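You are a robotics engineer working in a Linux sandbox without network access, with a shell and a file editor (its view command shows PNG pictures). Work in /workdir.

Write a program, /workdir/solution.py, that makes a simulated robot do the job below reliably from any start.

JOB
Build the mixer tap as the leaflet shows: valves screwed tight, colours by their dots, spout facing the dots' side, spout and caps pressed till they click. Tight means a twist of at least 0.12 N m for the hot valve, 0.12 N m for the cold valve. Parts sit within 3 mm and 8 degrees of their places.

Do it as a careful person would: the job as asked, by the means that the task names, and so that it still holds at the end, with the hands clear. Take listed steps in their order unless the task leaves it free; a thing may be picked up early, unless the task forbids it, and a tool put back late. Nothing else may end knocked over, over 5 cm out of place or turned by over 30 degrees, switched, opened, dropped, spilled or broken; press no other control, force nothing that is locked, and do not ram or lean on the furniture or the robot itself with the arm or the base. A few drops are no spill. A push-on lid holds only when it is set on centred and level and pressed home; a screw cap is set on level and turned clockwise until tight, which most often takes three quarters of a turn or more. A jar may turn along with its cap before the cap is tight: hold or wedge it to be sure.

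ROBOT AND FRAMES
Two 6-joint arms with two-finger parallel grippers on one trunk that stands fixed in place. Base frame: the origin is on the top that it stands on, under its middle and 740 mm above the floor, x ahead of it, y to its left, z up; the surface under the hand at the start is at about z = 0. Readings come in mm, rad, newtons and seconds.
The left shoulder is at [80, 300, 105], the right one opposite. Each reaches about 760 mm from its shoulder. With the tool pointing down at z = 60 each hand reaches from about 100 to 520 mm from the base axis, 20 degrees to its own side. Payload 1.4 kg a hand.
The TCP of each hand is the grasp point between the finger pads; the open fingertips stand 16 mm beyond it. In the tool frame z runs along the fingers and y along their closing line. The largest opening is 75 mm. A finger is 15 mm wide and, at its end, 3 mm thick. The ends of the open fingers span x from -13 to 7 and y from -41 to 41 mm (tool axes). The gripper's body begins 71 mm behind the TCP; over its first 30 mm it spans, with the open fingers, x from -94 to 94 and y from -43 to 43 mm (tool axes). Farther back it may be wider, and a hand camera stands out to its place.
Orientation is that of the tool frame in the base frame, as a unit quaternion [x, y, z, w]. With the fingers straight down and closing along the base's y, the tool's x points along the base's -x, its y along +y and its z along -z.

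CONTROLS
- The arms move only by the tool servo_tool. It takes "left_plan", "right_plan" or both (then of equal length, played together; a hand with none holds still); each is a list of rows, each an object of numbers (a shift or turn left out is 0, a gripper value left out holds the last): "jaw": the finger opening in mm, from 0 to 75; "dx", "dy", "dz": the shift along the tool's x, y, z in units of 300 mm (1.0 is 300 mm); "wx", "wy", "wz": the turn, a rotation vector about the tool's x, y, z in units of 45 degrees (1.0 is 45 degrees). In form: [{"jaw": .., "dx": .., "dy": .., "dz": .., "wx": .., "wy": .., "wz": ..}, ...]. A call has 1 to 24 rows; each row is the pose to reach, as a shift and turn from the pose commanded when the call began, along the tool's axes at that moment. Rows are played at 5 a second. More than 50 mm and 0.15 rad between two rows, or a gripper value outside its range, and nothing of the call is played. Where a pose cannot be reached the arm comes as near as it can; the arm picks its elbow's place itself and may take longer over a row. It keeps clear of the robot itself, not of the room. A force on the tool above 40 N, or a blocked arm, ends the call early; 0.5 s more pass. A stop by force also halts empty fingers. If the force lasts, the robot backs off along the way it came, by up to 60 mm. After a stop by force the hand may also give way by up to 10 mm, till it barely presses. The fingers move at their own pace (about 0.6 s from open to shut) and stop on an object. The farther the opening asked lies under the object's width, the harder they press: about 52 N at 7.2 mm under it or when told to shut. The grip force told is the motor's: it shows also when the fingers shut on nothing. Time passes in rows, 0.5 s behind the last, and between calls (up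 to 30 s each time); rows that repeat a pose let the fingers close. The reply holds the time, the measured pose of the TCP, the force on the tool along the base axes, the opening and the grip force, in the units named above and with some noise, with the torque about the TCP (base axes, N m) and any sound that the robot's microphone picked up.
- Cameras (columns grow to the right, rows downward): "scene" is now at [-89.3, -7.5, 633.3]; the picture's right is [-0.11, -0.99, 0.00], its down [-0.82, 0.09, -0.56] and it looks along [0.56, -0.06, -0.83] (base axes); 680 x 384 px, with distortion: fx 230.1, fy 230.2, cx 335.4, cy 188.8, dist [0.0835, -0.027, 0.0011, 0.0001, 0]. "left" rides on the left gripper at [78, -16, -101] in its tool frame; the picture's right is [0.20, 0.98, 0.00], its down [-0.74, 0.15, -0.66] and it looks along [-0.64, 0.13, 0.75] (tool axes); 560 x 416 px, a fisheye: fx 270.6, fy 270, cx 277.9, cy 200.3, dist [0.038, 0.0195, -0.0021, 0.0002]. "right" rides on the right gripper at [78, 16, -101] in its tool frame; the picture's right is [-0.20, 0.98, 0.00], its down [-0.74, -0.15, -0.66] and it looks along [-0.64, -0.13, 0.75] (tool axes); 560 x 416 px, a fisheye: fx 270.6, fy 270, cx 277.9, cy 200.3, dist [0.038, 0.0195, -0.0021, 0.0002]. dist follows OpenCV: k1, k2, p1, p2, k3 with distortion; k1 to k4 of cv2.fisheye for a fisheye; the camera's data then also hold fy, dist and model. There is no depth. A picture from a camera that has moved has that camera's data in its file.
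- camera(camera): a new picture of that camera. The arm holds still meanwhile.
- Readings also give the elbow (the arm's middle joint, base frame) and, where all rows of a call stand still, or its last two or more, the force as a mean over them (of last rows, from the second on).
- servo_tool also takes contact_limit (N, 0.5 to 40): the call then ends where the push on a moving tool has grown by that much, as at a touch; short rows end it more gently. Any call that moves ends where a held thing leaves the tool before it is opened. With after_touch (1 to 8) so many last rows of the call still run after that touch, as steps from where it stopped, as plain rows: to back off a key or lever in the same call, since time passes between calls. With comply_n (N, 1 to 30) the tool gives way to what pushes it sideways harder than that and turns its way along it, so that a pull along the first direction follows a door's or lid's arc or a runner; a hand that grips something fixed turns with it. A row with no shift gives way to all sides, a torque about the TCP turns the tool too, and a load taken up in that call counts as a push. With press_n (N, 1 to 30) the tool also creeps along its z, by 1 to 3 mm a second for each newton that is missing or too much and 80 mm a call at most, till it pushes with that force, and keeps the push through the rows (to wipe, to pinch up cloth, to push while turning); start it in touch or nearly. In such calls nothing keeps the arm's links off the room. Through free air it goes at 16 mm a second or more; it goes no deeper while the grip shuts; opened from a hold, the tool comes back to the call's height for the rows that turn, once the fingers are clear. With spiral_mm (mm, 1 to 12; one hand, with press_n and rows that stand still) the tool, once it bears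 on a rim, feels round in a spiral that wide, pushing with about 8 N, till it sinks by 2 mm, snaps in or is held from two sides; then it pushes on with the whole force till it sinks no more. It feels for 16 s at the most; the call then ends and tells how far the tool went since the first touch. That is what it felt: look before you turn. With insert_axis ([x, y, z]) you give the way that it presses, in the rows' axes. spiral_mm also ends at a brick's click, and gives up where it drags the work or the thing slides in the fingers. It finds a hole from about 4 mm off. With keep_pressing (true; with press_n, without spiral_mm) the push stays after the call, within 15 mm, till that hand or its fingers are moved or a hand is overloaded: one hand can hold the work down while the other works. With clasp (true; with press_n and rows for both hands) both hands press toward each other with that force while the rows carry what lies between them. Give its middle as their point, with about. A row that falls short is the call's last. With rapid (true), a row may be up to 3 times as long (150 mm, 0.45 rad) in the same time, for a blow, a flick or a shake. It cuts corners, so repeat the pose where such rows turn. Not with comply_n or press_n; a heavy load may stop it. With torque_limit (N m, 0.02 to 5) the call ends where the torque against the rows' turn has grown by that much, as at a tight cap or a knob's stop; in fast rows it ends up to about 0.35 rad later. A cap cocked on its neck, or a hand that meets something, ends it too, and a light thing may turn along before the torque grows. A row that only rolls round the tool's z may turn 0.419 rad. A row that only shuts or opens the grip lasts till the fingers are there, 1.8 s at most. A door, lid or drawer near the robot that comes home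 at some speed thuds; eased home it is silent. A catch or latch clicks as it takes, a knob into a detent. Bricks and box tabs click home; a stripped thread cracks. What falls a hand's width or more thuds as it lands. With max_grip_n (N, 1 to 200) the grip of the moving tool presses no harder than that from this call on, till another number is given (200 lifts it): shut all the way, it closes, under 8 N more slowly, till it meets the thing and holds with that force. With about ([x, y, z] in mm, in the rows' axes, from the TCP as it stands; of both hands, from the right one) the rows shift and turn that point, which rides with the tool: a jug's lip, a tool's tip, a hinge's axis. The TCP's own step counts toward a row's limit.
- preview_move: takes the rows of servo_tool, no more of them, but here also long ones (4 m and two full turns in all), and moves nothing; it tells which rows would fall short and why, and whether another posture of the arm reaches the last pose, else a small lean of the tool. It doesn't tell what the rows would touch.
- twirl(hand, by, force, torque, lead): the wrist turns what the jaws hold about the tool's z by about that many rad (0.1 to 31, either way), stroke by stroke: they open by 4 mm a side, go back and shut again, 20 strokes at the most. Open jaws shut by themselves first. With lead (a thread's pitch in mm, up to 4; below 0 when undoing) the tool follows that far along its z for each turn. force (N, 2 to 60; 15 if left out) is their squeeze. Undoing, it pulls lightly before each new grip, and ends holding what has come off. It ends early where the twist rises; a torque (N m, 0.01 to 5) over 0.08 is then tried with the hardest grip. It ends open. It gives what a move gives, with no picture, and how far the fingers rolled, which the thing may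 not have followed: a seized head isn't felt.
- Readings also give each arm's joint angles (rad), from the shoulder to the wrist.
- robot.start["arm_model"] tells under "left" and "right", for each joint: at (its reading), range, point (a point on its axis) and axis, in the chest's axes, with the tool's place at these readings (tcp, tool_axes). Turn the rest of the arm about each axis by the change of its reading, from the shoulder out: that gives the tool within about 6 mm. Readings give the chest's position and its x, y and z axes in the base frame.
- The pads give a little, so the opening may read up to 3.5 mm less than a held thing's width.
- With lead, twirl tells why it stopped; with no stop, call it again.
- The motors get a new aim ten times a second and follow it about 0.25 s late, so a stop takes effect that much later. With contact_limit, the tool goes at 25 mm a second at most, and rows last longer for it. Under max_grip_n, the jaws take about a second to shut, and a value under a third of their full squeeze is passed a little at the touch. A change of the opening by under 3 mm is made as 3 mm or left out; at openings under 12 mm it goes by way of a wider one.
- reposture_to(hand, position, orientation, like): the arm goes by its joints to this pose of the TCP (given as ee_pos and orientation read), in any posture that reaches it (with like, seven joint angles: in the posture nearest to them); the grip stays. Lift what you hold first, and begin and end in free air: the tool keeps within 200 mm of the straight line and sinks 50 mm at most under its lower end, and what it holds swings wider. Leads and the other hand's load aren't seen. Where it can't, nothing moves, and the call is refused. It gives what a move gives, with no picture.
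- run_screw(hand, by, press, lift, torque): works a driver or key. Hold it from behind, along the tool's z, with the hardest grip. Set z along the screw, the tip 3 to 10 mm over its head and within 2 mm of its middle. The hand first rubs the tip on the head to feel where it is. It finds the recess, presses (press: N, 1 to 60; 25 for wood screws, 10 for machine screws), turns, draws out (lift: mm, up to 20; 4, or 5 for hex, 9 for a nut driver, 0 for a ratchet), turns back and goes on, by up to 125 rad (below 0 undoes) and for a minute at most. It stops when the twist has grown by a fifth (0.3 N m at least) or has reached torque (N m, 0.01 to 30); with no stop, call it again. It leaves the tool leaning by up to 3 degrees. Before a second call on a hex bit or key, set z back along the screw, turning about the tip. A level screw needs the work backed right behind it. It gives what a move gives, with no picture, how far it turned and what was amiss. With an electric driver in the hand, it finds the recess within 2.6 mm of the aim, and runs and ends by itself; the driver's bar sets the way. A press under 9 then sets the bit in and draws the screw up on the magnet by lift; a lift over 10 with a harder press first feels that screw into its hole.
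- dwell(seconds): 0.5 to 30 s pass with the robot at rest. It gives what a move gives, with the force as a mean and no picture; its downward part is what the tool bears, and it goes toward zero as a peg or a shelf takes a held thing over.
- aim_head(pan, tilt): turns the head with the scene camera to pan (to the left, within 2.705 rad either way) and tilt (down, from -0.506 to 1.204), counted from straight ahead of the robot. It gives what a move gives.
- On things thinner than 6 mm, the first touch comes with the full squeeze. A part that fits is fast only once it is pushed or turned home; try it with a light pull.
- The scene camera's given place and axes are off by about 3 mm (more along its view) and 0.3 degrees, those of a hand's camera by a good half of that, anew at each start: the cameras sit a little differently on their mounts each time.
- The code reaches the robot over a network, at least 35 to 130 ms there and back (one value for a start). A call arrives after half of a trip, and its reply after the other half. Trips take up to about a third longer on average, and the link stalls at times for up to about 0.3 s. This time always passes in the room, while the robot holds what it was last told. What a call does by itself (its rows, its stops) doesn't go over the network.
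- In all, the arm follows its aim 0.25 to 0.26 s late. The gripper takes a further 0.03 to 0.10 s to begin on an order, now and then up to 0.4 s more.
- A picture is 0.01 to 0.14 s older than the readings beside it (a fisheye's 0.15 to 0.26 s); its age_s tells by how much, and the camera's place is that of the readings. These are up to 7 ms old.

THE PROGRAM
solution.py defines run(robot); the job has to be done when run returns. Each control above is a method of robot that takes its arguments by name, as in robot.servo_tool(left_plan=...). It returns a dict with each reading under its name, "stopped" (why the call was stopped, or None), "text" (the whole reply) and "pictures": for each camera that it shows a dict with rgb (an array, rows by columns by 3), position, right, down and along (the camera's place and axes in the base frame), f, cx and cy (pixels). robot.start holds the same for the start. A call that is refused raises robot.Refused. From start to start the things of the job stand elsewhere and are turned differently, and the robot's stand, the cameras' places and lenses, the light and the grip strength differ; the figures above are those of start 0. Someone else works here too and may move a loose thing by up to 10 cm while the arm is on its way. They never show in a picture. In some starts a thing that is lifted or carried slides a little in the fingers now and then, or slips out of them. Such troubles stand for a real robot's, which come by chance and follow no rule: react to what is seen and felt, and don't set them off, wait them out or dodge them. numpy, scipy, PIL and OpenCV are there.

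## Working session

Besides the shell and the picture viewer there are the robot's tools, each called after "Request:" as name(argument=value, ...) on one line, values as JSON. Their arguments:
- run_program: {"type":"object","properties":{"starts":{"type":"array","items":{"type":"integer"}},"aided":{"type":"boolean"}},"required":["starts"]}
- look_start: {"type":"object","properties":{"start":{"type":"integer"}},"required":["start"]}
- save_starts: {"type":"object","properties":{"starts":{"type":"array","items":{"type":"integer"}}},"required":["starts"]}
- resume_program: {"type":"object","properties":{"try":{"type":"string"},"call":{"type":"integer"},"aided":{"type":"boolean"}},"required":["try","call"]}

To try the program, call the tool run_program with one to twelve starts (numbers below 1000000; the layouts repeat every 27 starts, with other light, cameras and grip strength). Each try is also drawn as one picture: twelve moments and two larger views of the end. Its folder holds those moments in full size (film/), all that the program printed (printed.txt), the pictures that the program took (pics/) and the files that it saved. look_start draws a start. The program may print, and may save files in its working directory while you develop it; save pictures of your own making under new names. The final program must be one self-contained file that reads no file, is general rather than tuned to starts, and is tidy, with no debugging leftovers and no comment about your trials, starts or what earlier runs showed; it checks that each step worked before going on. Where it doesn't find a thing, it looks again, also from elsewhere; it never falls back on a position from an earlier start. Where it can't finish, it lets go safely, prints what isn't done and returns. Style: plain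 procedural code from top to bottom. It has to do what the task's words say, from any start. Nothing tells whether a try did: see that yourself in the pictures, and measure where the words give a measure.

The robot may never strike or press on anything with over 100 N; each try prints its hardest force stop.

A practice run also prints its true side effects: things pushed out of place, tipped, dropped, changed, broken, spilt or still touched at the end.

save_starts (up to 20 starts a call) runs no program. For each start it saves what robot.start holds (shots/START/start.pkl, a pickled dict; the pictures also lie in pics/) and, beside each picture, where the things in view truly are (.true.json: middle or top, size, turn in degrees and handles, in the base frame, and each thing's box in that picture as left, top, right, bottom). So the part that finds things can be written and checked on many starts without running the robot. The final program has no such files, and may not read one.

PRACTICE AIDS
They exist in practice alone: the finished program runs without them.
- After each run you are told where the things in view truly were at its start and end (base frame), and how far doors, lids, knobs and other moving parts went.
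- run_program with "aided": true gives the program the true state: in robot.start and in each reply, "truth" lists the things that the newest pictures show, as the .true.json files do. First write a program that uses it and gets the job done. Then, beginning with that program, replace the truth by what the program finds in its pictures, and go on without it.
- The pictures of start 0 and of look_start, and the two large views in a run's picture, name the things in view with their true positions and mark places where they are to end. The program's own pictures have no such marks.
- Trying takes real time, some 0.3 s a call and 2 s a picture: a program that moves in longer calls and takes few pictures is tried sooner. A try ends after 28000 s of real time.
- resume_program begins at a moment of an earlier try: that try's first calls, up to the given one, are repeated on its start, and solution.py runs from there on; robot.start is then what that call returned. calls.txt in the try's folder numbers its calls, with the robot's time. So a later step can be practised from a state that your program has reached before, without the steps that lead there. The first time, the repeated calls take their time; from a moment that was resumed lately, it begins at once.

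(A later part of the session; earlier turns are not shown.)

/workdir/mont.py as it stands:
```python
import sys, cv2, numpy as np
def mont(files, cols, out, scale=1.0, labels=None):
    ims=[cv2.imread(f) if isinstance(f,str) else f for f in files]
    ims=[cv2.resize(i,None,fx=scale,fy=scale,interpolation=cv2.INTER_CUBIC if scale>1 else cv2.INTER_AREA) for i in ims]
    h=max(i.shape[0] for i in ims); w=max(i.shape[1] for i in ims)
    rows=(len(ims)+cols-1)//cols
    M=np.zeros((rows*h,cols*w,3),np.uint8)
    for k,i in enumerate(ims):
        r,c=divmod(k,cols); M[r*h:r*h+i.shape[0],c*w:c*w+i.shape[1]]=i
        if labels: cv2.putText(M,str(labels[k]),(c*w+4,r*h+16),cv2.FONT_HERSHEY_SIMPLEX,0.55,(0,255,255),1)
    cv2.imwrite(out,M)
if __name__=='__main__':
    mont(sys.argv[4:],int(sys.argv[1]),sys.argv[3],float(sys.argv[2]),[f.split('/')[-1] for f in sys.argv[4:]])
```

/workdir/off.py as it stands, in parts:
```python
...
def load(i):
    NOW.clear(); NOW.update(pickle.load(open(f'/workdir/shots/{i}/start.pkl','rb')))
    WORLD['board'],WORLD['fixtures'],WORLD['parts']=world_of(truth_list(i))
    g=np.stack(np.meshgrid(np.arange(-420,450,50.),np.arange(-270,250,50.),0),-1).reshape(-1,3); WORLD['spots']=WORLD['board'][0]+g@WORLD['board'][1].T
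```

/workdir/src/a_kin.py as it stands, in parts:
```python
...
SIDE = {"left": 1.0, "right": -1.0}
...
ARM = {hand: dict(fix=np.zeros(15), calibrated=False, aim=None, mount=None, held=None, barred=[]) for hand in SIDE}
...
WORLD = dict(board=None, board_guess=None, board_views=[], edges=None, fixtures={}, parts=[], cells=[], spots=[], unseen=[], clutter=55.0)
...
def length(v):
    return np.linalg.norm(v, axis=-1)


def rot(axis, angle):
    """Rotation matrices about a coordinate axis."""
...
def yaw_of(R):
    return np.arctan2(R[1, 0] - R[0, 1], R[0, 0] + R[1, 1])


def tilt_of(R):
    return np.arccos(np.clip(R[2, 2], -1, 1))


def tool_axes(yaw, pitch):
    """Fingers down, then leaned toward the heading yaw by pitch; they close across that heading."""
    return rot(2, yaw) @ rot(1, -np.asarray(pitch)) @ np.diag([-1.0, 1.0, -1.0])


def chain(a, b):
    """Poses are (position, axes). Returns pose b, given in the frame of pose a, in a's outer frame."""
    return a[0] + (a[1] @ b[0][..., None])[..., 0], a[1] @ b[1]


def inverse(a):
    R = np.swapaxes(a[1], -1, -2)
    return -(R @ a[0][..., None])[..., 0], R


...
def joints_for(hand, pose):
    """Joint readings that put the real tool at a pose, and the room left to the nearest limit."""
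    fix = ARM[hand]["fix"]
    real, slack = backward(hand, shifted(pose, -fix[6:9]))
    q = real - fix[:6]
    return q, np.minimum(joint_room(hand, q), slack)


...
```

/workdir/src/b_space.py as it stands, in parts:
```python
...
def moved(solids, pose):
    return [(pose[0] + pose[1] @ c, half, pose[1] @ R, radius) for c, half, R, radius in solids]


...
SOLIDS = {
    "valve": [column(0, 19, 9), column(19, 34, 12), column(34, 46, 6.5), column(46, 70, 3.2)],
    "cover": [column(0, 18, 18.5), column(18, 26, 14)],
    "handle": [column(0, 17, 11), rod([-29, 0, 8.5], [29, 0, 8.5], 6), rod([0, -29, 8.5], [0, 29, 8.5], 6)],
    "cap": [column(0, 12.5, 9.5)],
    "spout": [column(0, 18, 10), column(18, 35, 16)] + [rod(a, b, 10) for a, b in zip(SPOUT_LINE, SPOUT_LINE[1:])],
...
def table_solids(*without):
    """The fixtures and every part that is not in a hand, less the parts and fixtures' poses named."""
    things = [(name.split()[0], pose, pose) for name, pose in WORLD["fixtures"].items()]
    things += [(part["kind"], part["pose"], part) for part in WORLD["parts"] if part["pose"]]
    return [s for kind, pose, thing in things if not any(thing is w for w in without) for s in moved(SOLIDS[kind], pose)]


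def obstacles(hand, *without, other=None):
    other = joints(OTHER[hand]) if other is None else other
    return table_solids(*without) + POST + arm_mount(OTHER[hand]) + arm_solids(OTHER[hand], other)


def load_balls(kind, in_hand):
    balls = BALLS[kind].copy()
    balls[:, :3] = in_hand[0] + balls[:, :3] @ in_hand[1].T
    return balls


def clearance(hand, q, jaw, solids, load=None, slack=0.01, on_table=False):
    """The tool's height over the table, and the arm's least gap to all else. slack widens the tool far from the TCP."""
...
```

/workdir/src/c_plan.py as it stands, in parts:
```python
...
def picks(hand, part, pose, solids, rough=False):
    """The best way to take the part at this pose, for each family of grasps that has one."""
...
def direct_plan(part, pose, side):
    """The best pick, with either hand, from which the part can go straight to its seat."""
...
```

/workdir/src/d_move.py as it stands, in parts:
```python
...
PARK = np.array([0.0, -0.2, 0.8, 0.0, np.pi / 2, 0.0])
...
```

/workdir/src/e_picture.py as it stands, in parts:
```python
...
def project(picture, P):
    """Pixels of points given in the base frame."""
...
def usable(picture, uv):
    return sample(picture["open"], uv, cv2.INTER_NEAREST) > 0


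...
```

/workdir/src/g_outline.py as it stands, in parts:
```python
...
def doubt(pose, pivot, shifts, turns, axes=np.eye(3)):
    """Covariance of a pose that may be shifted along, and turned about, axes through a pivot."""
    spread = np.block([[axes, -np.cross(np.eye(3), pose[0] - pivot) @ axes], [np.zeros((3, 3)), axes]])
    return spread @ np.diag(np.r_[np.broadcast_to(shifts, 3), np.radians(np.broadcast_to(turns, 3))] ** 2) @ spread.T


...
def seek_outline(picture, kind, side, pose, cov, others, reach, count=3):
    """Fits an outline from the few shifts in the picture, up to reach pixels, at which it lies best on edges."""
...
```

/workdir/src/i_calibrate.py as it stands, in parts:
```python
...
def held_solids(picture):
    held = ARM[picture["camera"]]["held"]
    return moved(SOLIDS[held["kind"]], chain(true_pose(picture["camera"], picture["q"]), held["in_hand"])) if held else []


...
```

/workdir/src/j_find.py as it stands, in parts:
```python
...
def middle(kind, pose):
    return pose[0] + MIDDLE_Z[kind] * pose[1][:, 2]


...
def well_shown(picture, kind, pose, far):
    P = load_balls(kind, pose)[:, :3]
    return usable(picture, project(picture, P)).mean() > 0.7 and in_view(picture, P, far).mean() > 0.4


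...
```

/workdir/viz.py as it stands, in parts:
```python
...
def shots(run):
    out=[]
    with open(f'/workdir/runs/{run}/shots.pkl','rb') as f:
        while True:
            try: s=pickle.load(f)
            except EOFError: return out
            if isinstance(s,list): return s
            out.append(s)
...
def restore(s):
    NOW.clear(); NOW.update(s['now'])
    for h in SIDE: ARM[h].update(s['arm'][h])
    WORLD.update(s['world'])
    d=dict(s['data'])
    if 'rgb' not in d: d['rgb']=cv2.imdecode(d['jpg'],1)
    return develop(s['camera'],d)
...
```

View /workdir/v/a.png

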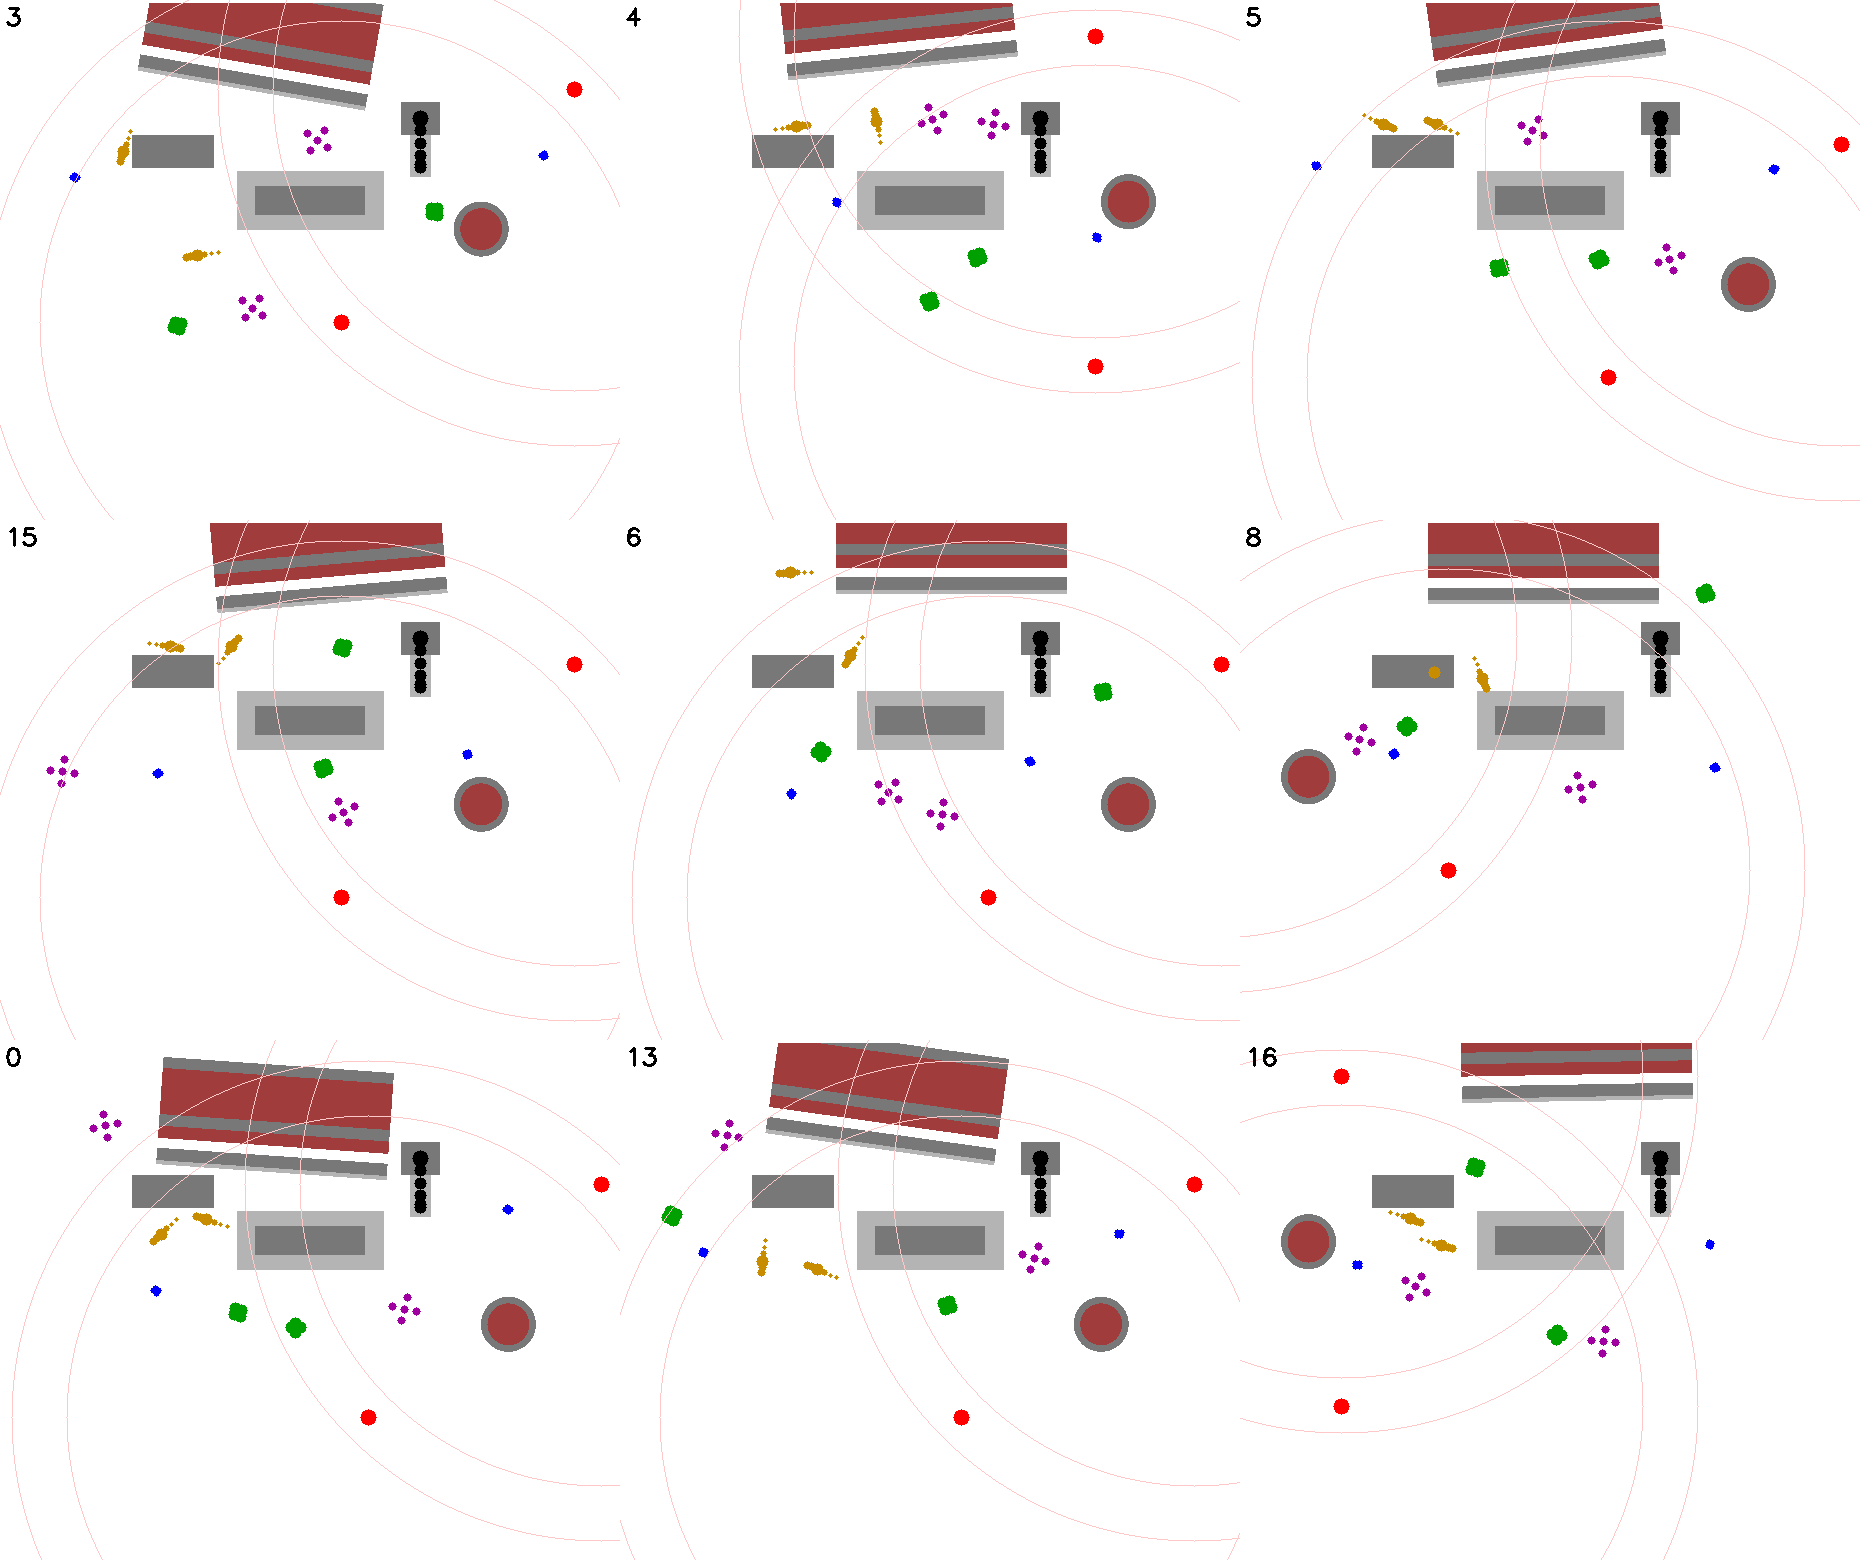

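```bash
cd /workdir; cat > p7.py <<'E'
from off import *
for i in map(int,sys.argv[1:]):
    load(i)
    for h in SIDE: ARM[h]['calibrated']=True
    for p in WORLD['parts']:
        if p['kind']!='valve' or tilt_of(p['pose'][1])<.5: continue
        d=direct_plan(p,p['pose'],p['side'])
        if d and d['score']>-2.5: continue
        pose=p['pose']; print(i,p['side'],'direct',d and d['score'],'tilt',np.degrees(tilt_of(pose[1])).round(),'rough',[(h,int(k['width']),round(k['score'],1)) for h in SIDE for k in picks(h,p,pose,obstacles(h,p,other=PARK),True)[:2]])
        for h in SIDE:
            so=obstacles(h,p,other=PARK)
            for name,s,off,jaw in(('collar',46,5.5,62),('hex',34,8,48)):
              res=[]
              for ang in (0,45,90):
               for tl in (0,8,16):
                for ro in (0,8,16):
                 for sg in(1,-1):
                  if tl*np.sin(np.radians(ang))+ro*np.cos(np.radians(ang))<5: continue
                  ph=np.radians(np.arange(0,360,2.))
                  A=pose[1]@tool_axes(ph,np.radians(90+tl))@rot(2,sg*np.radians(90+ro))
                  c=np.array({0:[5,0,11],45:[4.5,0,15.5],90:[0,0,16]}[ang])+[off*np.cos(np.radians(ang)),sg*s/2,off*np.sin(np.radians(ang))]
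                  T=(pose[0]+s*pose[1][:,2]-A@c,A); q,room=joints_for(h,T); k=np.nonzero((room>.012)&(A[:,2,2]<0))[0]
                  if len(k):
                    g=clearance(h,q[k],jaw,so,on_table=True).min(1); j=g.argmax()
                    own=clearance(h,q[k][j],jaw,moved(SOLIDS['valve'],pose))[0,1]
                    res.append((round(g[j],1),round(room[k][j],2),round(own,1),ang,tl,ro,sg,int(np.degrees(np.arccos(-A[k][j][2,2])))))
              if res: print('   ',h,name,[tuple(map(float,r)) for r in sorted(res)[::-1][:3]])
E
OMP_NUM_THREADS=1 python3 p7.py 3 4 5 15 6 2 20 25 26
```

```text
3 cold direct None tilt 98.0 rough []
    left collar [(8.3, 0.13, 4.6, 0.0, 0.0, 16.0, -1.0, 14.0), (8.3, 0.06, 4.4, 45.0, 8.0, 16.0, -1.0, 7.0), (7.9, 0.08, 3.5, 0.0, 8.0, 8.0, -1.0, 9.0)]
    left hex [(13.9, 0.14, 3.2, 45.0, 8.0, 16.0, -1.0, 9.0), (13.7, 0.09, 3.2, 45.0, 16.0, 8.0, -1.0, 11.0), (13.5, 0.04, 2.5, 45.0, 16.0, 16.0, -1.0, 9.0)]
4 hot direct None tilt 98.0 rough [('left', 24, np.float64(-2.2)), ('left', 24, np.float64(-3.1)), ('right', 24, np.float64(-0.2)), ('right', 24, np.float64(-0.2))]
    left collar [(18.1, 0.12, 2.8, 45.0, 0.0, 8.0, 1.0, 42.0), (15.8, 0.05, 3.7, 45.0, 0.0, 16.0, 1.0, 42.0), (13.3, 0.09, 3.5, 0.0, 0.0, 8.0, 1.0, 42.0)]
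    left hex [(22.0, 0.08, 1.9, 45.0, 0.0, 8.0, 1.0, 44.0), (15.4, 0.03, 2.6, 0.0, 0.0, 8.0, 1.0, 44.0), (13.4, 0.05, 2.7, 45.0, 0.0, 16.0, 1.0, 46.0)]
    right collar [(18.6, 0.27, 3.3, 90.0, 8.0, 16.0, 1.0, 0.0), (18.6, 0.25, 3.4, 90.0, 8.0, 8.0, 1.0, 0.0), (18.6, 0.23, 3.2, 90.0, 8.0, 0.0, 1.0, 0.0)]
    right hex [(22.8, 0.25, 2.4, 90.0, 8.0, 16.0, 1.0, 0.0), (22.8, 0.24, 2.5, 90.0, 8.0, 8.0, 1.0, 0.0), (22.8, 0.22, 2.3, 90.0, 8.0, 0.0, 1.0, 0.0)]
4 cold direct None tilt 98.0 rough []
    left collar [(-13.7, 0.12, 5.0, 45.0, 16.0, 16.0, 1.0, 57.0), (-14.1, 0.1, 4.5, 90.0, 16.0, 16.0, 1.0, 55.0), (-15.8, 0.11, 4.3, 45.0, 16.0, 8.0, 1.0, 59.0)]
    left hex [(-8.2, 0.09, 2.3, 90.0, 16.0, 16.0, 1.0, 53.0), (-9.3, 0.1, 2.5, 45.0, 16.0, 16.0, 1.0, 55.0), (-11.4, 0.09, 2.9, 0.0, 16.0, 16.0, 1.0, 57.0)]
    right collar [(6.0, 0.04, 5.0, 45.0, 16.0, 16.0, 1.0, 7.0), (1.4, 0.05, 4.5, 90.0, 16.0, 8.0, 1.0, 14.0), (0.7, 0.03, 4.3, 45.0, 16.0, 8.0, 1.0, 11.0)]
    right hex [(11.2, 0.1, 2.5, 45.0, 16.0, 16.0, 1.0, 8.0), (10.3, 0.01, 3.2, 45.0, 16.0, 8.0, 1.0, 7.0), (7.0, 0.02, 3.1, 90.0, 16.0, 8.0, 1.0, 8.0)]
5 hot direct None tilt 98.0 rough []
    left collar [(5.4, 0.09, 4.6, 0.0, 0.0, 16.0, -1.0, 25.0), (4.3, 0.07, 3.5, 0.0, 0.0, 8.0, -1.0, 23.0), (4.0, 0.02, 3.7, 45.0, 0.0, 16.0, -1.0, 23.0)]
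    left hex [(11.8, 0.1, 3.5, 0.0, 0.0, 16.0, -1.0, 29.0), (10.6, 0.1, 2.6, 0.0, 0.0, 8.0, -1.0, 27.0), (9.6, 0.06, 2.7, 45.0, 0.0, 16.0, -1.0, 27.0)]
5 cold direct None tilt 98.0 rough []
    left collar [(-0.6, 0.09, 3.7, 45.0, 16.0, 0.0, 1.0, 47.0), (-5.4, 0.09, 4.3, 90.0, 16.0, 0.0, 1.0, 45.0), (-5.4, 0.05, 3.3, 0.0, 16.0, 8.0, 1.0, 43.0)]
    left hex [(2.8, 0.01, 2.7, 45.0, 16.0, 0.0, 1.0, 43.0), (0.2, 0.05, 2.4, 0.0, 16.0, 8.0, 1.0, 41.0), (-1.6, 0.09, 3.2, 45.0, 16.0, 8.0, 1.0, 41.0)]
15 cold direct None tilt 98.0 rough []
    left collar [(8.6, 0.05, 3.7, 45.0, 16.0, 0.0, 1.0, 19.0), (7.7, 0.11, 2.8, 45.0, 8.0, 0.0, 1.0, 25.0), (2.2, 0.1, 3.5, 0.0, 8.0, 8.0, 1.0, 23.0)]
    left hex [(10.9, 0.09, 2.7, 45.0, 16.0, 0.0, 1.0, 19.0), (9.8, 0.04, 1.9, 45.0, 8.0, 0.0, 1.0, 23.0), (6.1, 0.12, 2.6, 0.0, 8.0, 8.0, 1.0, 23.0)]
6 hot direct None tilt 98.0 rough [('left', 24, np.float64(-0.8)), ('left', 24, np.float64(-1.1)), ('right', 10, np.float64(-3.4))]
    left collar [(10.0, 0.71, 3.7, 45.0, 0.0, 16.0, -1.0, 46.0), (7.8, 0.65, 3.3, 90.0, 8.0, 16.0, -1.0, 35.0), (6.7, 0.69, 2.8, 45.0, 0.0, 8.0, -1.0, 46.0)]
    left hex [(10.7, 0.75, 2.4, 90.0, 8.0, 16.0, -1.0, 43.0), (9.2, 0.73, 2.7, 45.0, 0.0, 16.0, -1.0, 48.0), (7.9, 0.69, 2.5, 90.0, 8.0, 8.0, -1.0, 39.0)]
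    right collar [(-7.5, 0.03, 3.7, 45.0, 0.0, 16.0, -1.0, 50.0), (-11.1, 0.06, 2.8, 45.0, 0.0, 8.0, -1.0, 50.0), (-12.0, 0.07, 3.5, 0.0, 0.0, 8.0, -1.0, 52.0)]
    right hex [(-8.4, 0.06, 2.7, 45.0, 0.0, 16.0, -1.0, 52.0), (-13.3, 0.08, 2.6, 0.0, 0.0, 8.0, -1.0, 54.0), (-16.8, 0.09, 1.9, 45.0, 0.0, 8.0, -1.0, 52.0)]
6 cold direct None tilt 98.0 rough []
    left collar [(-12.3, 0.11, 3.5, 0.0, 0.0, 8.0, -1.0, 58.0), (-12.6, 0.08, 4.6, 0.0, 0.0, 16.0, -1.0, 58.0), (-15.8, 0.09, 3.7, 45.0, 0.0, 16.0, -1.0, 56.0)]
    left hex [(-12.9, 0.07, 3.5, 0.0, 0.0, 16.0, -1.0, 60.0), (-13.3, 0.11, 2.6, 0.0, 0.0, 8.0, -1.0, 60.0), (-15.8, 0.11, 2.7, 45.0, 0.0, 16.0, -1.0, 58.0)]
2 hot direct None tilt 98.0 rough [('left', 24, np.float64(-0.2)), ('left', 24, np.float64(-0.4))]
    left collar [(17.4, 0.35, 3.3, 90.0, 8.0, 16.0, -1.0, 1.0), (17.1, 0.49, 3.4, 90.0, 8.0, 8.0, -1.0, 7.0), (16.5, 0.29, 4.4, 45.0, 8.0, 16.0, -1.0, 0.0)]
    left hex [(22.8, 0.29, 2.4, 90.0, 8.0, 16.0, -1.0, 0.0), (22.8, 0.27, 2.5, 90.0, 8.0, 8.0, -1.0, 0.0), (22.8, 0.25, 2.3, 90.0, 8.0, 0.0, -1.0, 0.0)]
    right collar [(-54.3, 0.07, 2.8, 45.0, 0.0, 8.0, -1.0, 76.0), (-59.0, 0.03, 3.7, 45.0, 0.0, 16.0, -1.0, 76.0), (-63.3, 0.04, 3.5, 0.0, 0.0, 8.0, -1.0, 80.0)]
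    right hex [(-50.5, 0.03, 1.9, 45.0, 0.0, 8.0, -1.0, 76.0), (-59.3, 0.05, 2.7, 45.0, 0.0, 16.0, -1.0, 78.0), (-63.5, 0.03, 2.6, 0.0, 0.0, 8.0, -1.0, 82.0)]
2 cold direct None tilt 98.0 rough [('left', 18, np.float64(-2.5)), ('left', 24, np.float64(-2.5))]
    left collar [(10.3, 0.13, 4.6, 0.0, 0.0, 16.0, 1.0, 30.0), (9.6, 0.12, 3.5, 0.0, 0.0, 8.0, 1.0, 30.0), (8.8, 0.07, 3.7, 45.0, 0.0, 16.0, 1.0, 29.0)]
    left hex [(8.6, 0.02, 3.5, 0.0, 0.0, 16.0, 1.0, 30.0), (8.0, 0.01, 2.6, 0.0, 0.0, 8.0, 1.0, 30.0), (6.5, 0.12, 3.3, 0.0, 8.0, 16.0, 1.0, 35.0)]
20 hot direct None tilt 98.0 rough [('left', 10, np.float64(-2.0)), ('left', 24, np.float64(-2.0))]
    left collar [(-8.0, 0.04, 4.3, 45.0, 16.0, 8.0, 1.0, 55.0), (-9.4, 0.05, 3.3, 0.0, 16.0, 8.0, 1.0, 55.0), (-11.8, 0.04, 4.4, 0.0, 16.0, 16.0, 1.0, 47.0)]
    left hex [(-1.2, 0.02, 2.4, 0.0, 16.0, 8.0, 1.0, 49.0), (-3.0, 0.05, 3.2, 45.0, 16.0, 8.0, 1.0, 51.0), (-4.6, 0.03, 2.9, 0.0, 16.0, 16.0, 1.0, 41.0)]
20 cold direct -3.0644709064128164 tilt 98.0 rough [('left', 24, np.float64(-0.2)), ('left', 24, np.float64(-0.4))]
    left collar [(18.6, 0.49, 3.3, 90.0, 8.0, 16.0, -1.0, 0.0), (18.6, 0.48, 3.4, 90.0, 8.0, 8.0, -1.0, 0.0), (18.6, 0.47, 3.2, 90.0, 8.0, 0.0, -1.0, 0.0)]
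    left hex [(22.8, 0.48, 2.4, 90.0, 8.0, 16.0, -1.0, 0.0), (22.8, 0.47, 2.5, 90.0, 8.0, 8.0, -1.0, 0.0), (22.8, 0.46, 2.3, 90.0, 8.0, 0.0, -1.0, 0.0)]
    right collar [(-39.5, 0.02, 2.8, 45.0, 0.0, 8.0, -1.0, 70.0), (-44.1, 0.04, 3.7, 45.0, 0.0, 16.0, -1.0, 70.0), (-47.4, 0.1, 2.8, 45.0, 8.0, 0.0, -1.0, 75.0)]
    right hex [(-39.5, 0.03, 1.9, 45.0, 8.0, 0.0, -1.0, 73.0), (-40.6, 0.11, 1.9, 45.0, 0.0, 8.0, -1.0, 72.0), (-43.4, 0.06, 2.3, 90.0, 8.0, 0.0, -1.0, 71.0)]
25 hot direct None tilt 98.0 rough [('left', 24, np.float64(-0.6)), ('left', 24, np.float64(-0.6)), ('right', 24, np.float64(-0.9)), ('right', 18, np.float64(-1.4))]
    left collar [(18.2, 0.51, 2.8, 45.0, 8.0, 0.0, 1.0, 37.0), (18.2, 0.32, 3.7, 45.0, 0.0, 16.0, 1.0, 29.0), (18.1, 0.55, 2.8, 45.0, 0.0, 8.0, 1.0, 42.0)]
    left hex [(22.4, 0.49, 1.9, 45.0, 8.0, 0.0, 1.0, 35.0), (22.4, 0.37, 2.7, 45.0, 0.0, 16.0, 1.0, 30.0), (22.3, 0.52, 1.9, 45.0, 0.0, 8.0, 1.0, 40.0)]
    right collar [(-75.9, 0.07, 4.4, 0.0, 16.0, 16.0, 1.0, 85.0), (-76.0, 0.06, 3.3, 0.0, 16.0, 8.0, 1.0, 85.0), (-77.4, 0.06, 5.0, 45.0, 16.0, 16.0, 1.0, 85.0)]
    right hex [(-66.7, 0.08, 2.9, 0.0, 16.0, 16.0, 1.0, 83.0), (-71.7, 0.07, 2.4, 0.0, 16.0, 8.0, 1.0, 85.0), (-73.0, 0.06, 2.5, 45.0, 16.0, 16.0, 1.0, 85.0)]
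25 cold direct None tilt 98.0 rough [('left', 10, np.float64(-2.2)), ('left', 18, np.float64(-2.6))]
    left collar [(18.2, 0.22, 2.8, 45.0, 8.0, 0.0, -1.0, 37.0), (18.2, 0.13, 3.7, 45.0, 0.0, 16.0, -1.0, 30.0), (18.1, 0.45, 2.8, 45.0, 0.0, 8.0, -1.0, 44.0)]
    left hex [(22.4, 0.4, 1.9, 45.0, 0.0, 8.0, -1.0, 42.0), (22.4, 0.24, 1.9, 45.0, 8.0, 0.0, -1.0, 39.0), (22.4, 0.03, 2.7, 45.0, 0.0, 16.0, -1.0, 30.0)]
26 hot direct None tilt 98.0 rough [('left', 18, np.float64(-1.7)), ('left', 18, np.float64(-2.3)), ('right', 18, np.float64(-3.0))]
    left collar [(18.6, 0.34, 3.3, 90.0, 8.0, 16.0, 1.0, 0.0), (18.6, 0.32, 3.4, 90.0, 8.0, 8.0, 1.0, 0.0), (18.2, 0.2, 3.7, 45.0, 0.0, 16.0, 1.0, 29.0)]
    left hex [(20.0, 0.35, 3.2, 45.0, 8.0, 16.0, 1.0, 0.0), (19.6, 0.11, 2.7, 45.0, 0.0, 16.0, 1.0, 8.0), (19.3, 0.31, 2.6, 45.0, 8.0, 8.0, 1.0, 1.0)]
    right collar [(16.4, 0.16, 2.8, 45.0, 8.0, 0.0, -1.0, 47.0), (15.4, 0.24, 3.7, 45.0, 16.0, 0.0, -1.0, 45.0), (13.9, 0.22, 3.6, 45.0, 8.0, 8.0, -1.0, 47.0)]
    right hex [(13.7, 0.36, 3.2, 90.0, 16.0, 0.0, -1.0, 47.0), (13.5, 0.26, 2.3, 90.0, 8.0, 0.0, -1.0, 47.0), (12.3, 0.29, 2.5, 90.0, 8.0, 8.0, -1.0, 47.0)]
26 cold direct None tilt 98.0 rough [('left', 24, np.float64(-2.2)), ('left', 18, np.float64(-2.7))]
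    left collar [(18.2, 0.14, 2.8, 45.0, 8.0, 0.0, -1.0, 35.0), (17.9, 0.27, 2.8, 45.0, 0.0, 8.0, -1.0, 36.0), (17.8, 0.14, 3.7, 45.0, 0.0, 16.0, -1.0, 32.0)]
    left hex [(22.4, 0.11, 1.9, 45.0, 8.0, 0.0, -1.0, 35.0), (22.2, 0.24, 1.9, 45.0, 0.0, 8.0, -1.0, 36.0), (22.1, 0.08, 2.7, 45.0, 0.0, 16.0, -1.0, 32.0)]
```

```bash
cd /workdir; cat viz.py; cat > q7.py <<'E'
from viz import *
for run in sys.argv[1:]:
    S=shots(run); out=[]
    B=S[-1]['world']['board']
    for s in S:
        if s['camera']=='scene' or not s['arm'][s['camera']]['calibrated']: continue
        sp=[p for p in s['world']['parts'] if p['kind']=='spout' and p.get('in_stand')]
        if not sp: continue
        restore_only=restore(s); pic=restore_only
        part=[p for p in WORLD['parts'] if p['kind']=='spout'][0]; pose=part['pose']
        d=length(middle('spout',pose)-pic['eye'])
        if d>400 or not well_shown(pic,'spout',pose,450): 
            if not(d<400 and usable(pic,project(pic,load_balls('spout',pose)[:,:3])).mean()>.7): continue
        fit=seek_outline(pic,'spout',None,pose,doubt(pose,pose[0],[5,5,1.5],[.5,.5,2]),table_solids(part)+held_solids(pic),20,4)
        l=chain(inverse(B),fit['pose']); l0=chain(inverse(B),pose)
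        out.append('%d d%d %.2f/%d (%.0f %.0f %.0f y%.0f)'%(s['call'],d,fit['share'],fit['support'],*(l[0]-[200,150,7]),np.degrees(yaw_of(l[1]))))
    print(run,'before',out and (l0[0]-[200,150,7]).round(),' | '.join(out[:7]))
E
OMP_NUM_THREADS=1 timeout 550 python3 q7.py 028_start7 028_start1 028_start9 028_start3 028_start2 031_start8 031_start16 031_start4
```

```text
from off import *
from mont import mont
def shots(run):
    out=[]
    with open(f'/workdir/runs/{run}/shots.pkl','rb') as f:
        while True:
            try: s=pickle.load(f)
            except EOFError: return out
            if isinstance(s,list): return s
            out.append(s)
def at(S,call): return min(S,key=lambda s:abs(s['call']-call))
def restore(s):
    NOW.clear(); NOW.update(s['now'])
    for h in SIDE: ARM[h].update(s['arm'][h])
    WORLD.update(s['world'])
    d=dict(s['data'])
    if 'rgb' not in d: d['rgb']=cv2.imdecode(d['jpg'],1)
    return develop(s['camera'],d)
def all_truth(S):
    return list({(t['name'],tuple(t['centre'])):t for s in S for t in s['now'].get('truth',[])}.values())
def crop(pic,centre,half=40,scale=5,marks=(),gain=1.0):
    u,v=project(pic,centre); k=scale
    M=np.array([[k,0,-k*(u-half)],[0,k,-k*(v-half)]],float)
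    im=cv2.warpAffine(np.clip(pic['rgb'][...,::-1]*gain,0,255).astype(np.uint8),M,(int(2*half*k),int(2*half*k)),flags=cv2.INTER_CUBIC)
    for uv,col in marks:
        for p in uv: cv2.circle(im,(int(round((M[0,0]*p[0]+M[0,2])*4)),int(round((M[1,1]*p[1]+M[1,2])*4))),4,col,-1,cv2.LINE_AA,2)
    return im
028_start7 before [1. 3. 4.] 81 d208 0.52/73 (5 -8 -1 y-3) | 311 d194 0.51/37 (3 -4 -1 y-2) | 351 d319 0.60/97 (1 2 3 y-0) | 365 d306 0.62/87 (2 4 2 y0) | 418 d319 0.61/111 (0 4 2 y-0) | 427 d315 0.57/107 (0 4 2 y-0) | 434 d331 0.58/108 (1 4 2 y-0)
028_start1 before [ 3. -2. -1.] 233 d339 0.53/39 (6 5 -0 y-0) | 241 d337 0.60/47 (6 1 0 y-0) | 244 d339 0.47/37 (5 4 -1 y-0) | 253 d334 0.60/43 (5 0 0 y-1) | 256 d338 0.55/42 (5 6 -0 y-1) | 264 d333 0.66/48 (7 3 1 y-1) | 277 d336 0.76/36 (6 2 -0 y-0)
028_start9 before [ 0. -0.  1.] 168 d269 0.59/114 (4 -0 1 y-1) | 175 d263 0.62/116 (2 0 1 y-1) | 178 d267 0.61/119 (3 0 1 y-1) | 186 d264 0.63/120 (1 0 1 y-1) | 190 d270 0.55/106 (3 -1 1 y-1) | 199 d261 0.61/112 (1 1 1 y-1) | 202 d269 0.57/112 (4 -0 1 y-1)
028_start3 before [ 3. -4. -2.] 67 d240 0.38/80 (3 1 -1 y-1) | 79 d203 0.41/74 (-1 1 -2 y-0) | 94 d230 0.57/112 (1 -3 -2 y0) | 97 d183 0.60/69 (2 -1 -2 y0) | 116 d190 0.61/97 (3 -3 -1 y0) | 125 d300 0.54/100 (2 2 -0 y-2) | 137 d185 0.54/108 (1 -2 -2 y-0)
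028_start2 before [ 1. -0. -1.] 81 d209 0.30/52 (9 4 1 y0) | 86 d229 0.56/50 (2 -2 -0 y-0)
031_start8 before [-4.  1. -0.] 66 d240 0.47/80 (0 -0 -1 y0)
031_start16 before [] 
031_start4 before [2. 2. 3.] 57 d334 0.45/74 (2 -0 -1 y1) | 64 d213 0.42/78 (0 -3 3 y-1)
```

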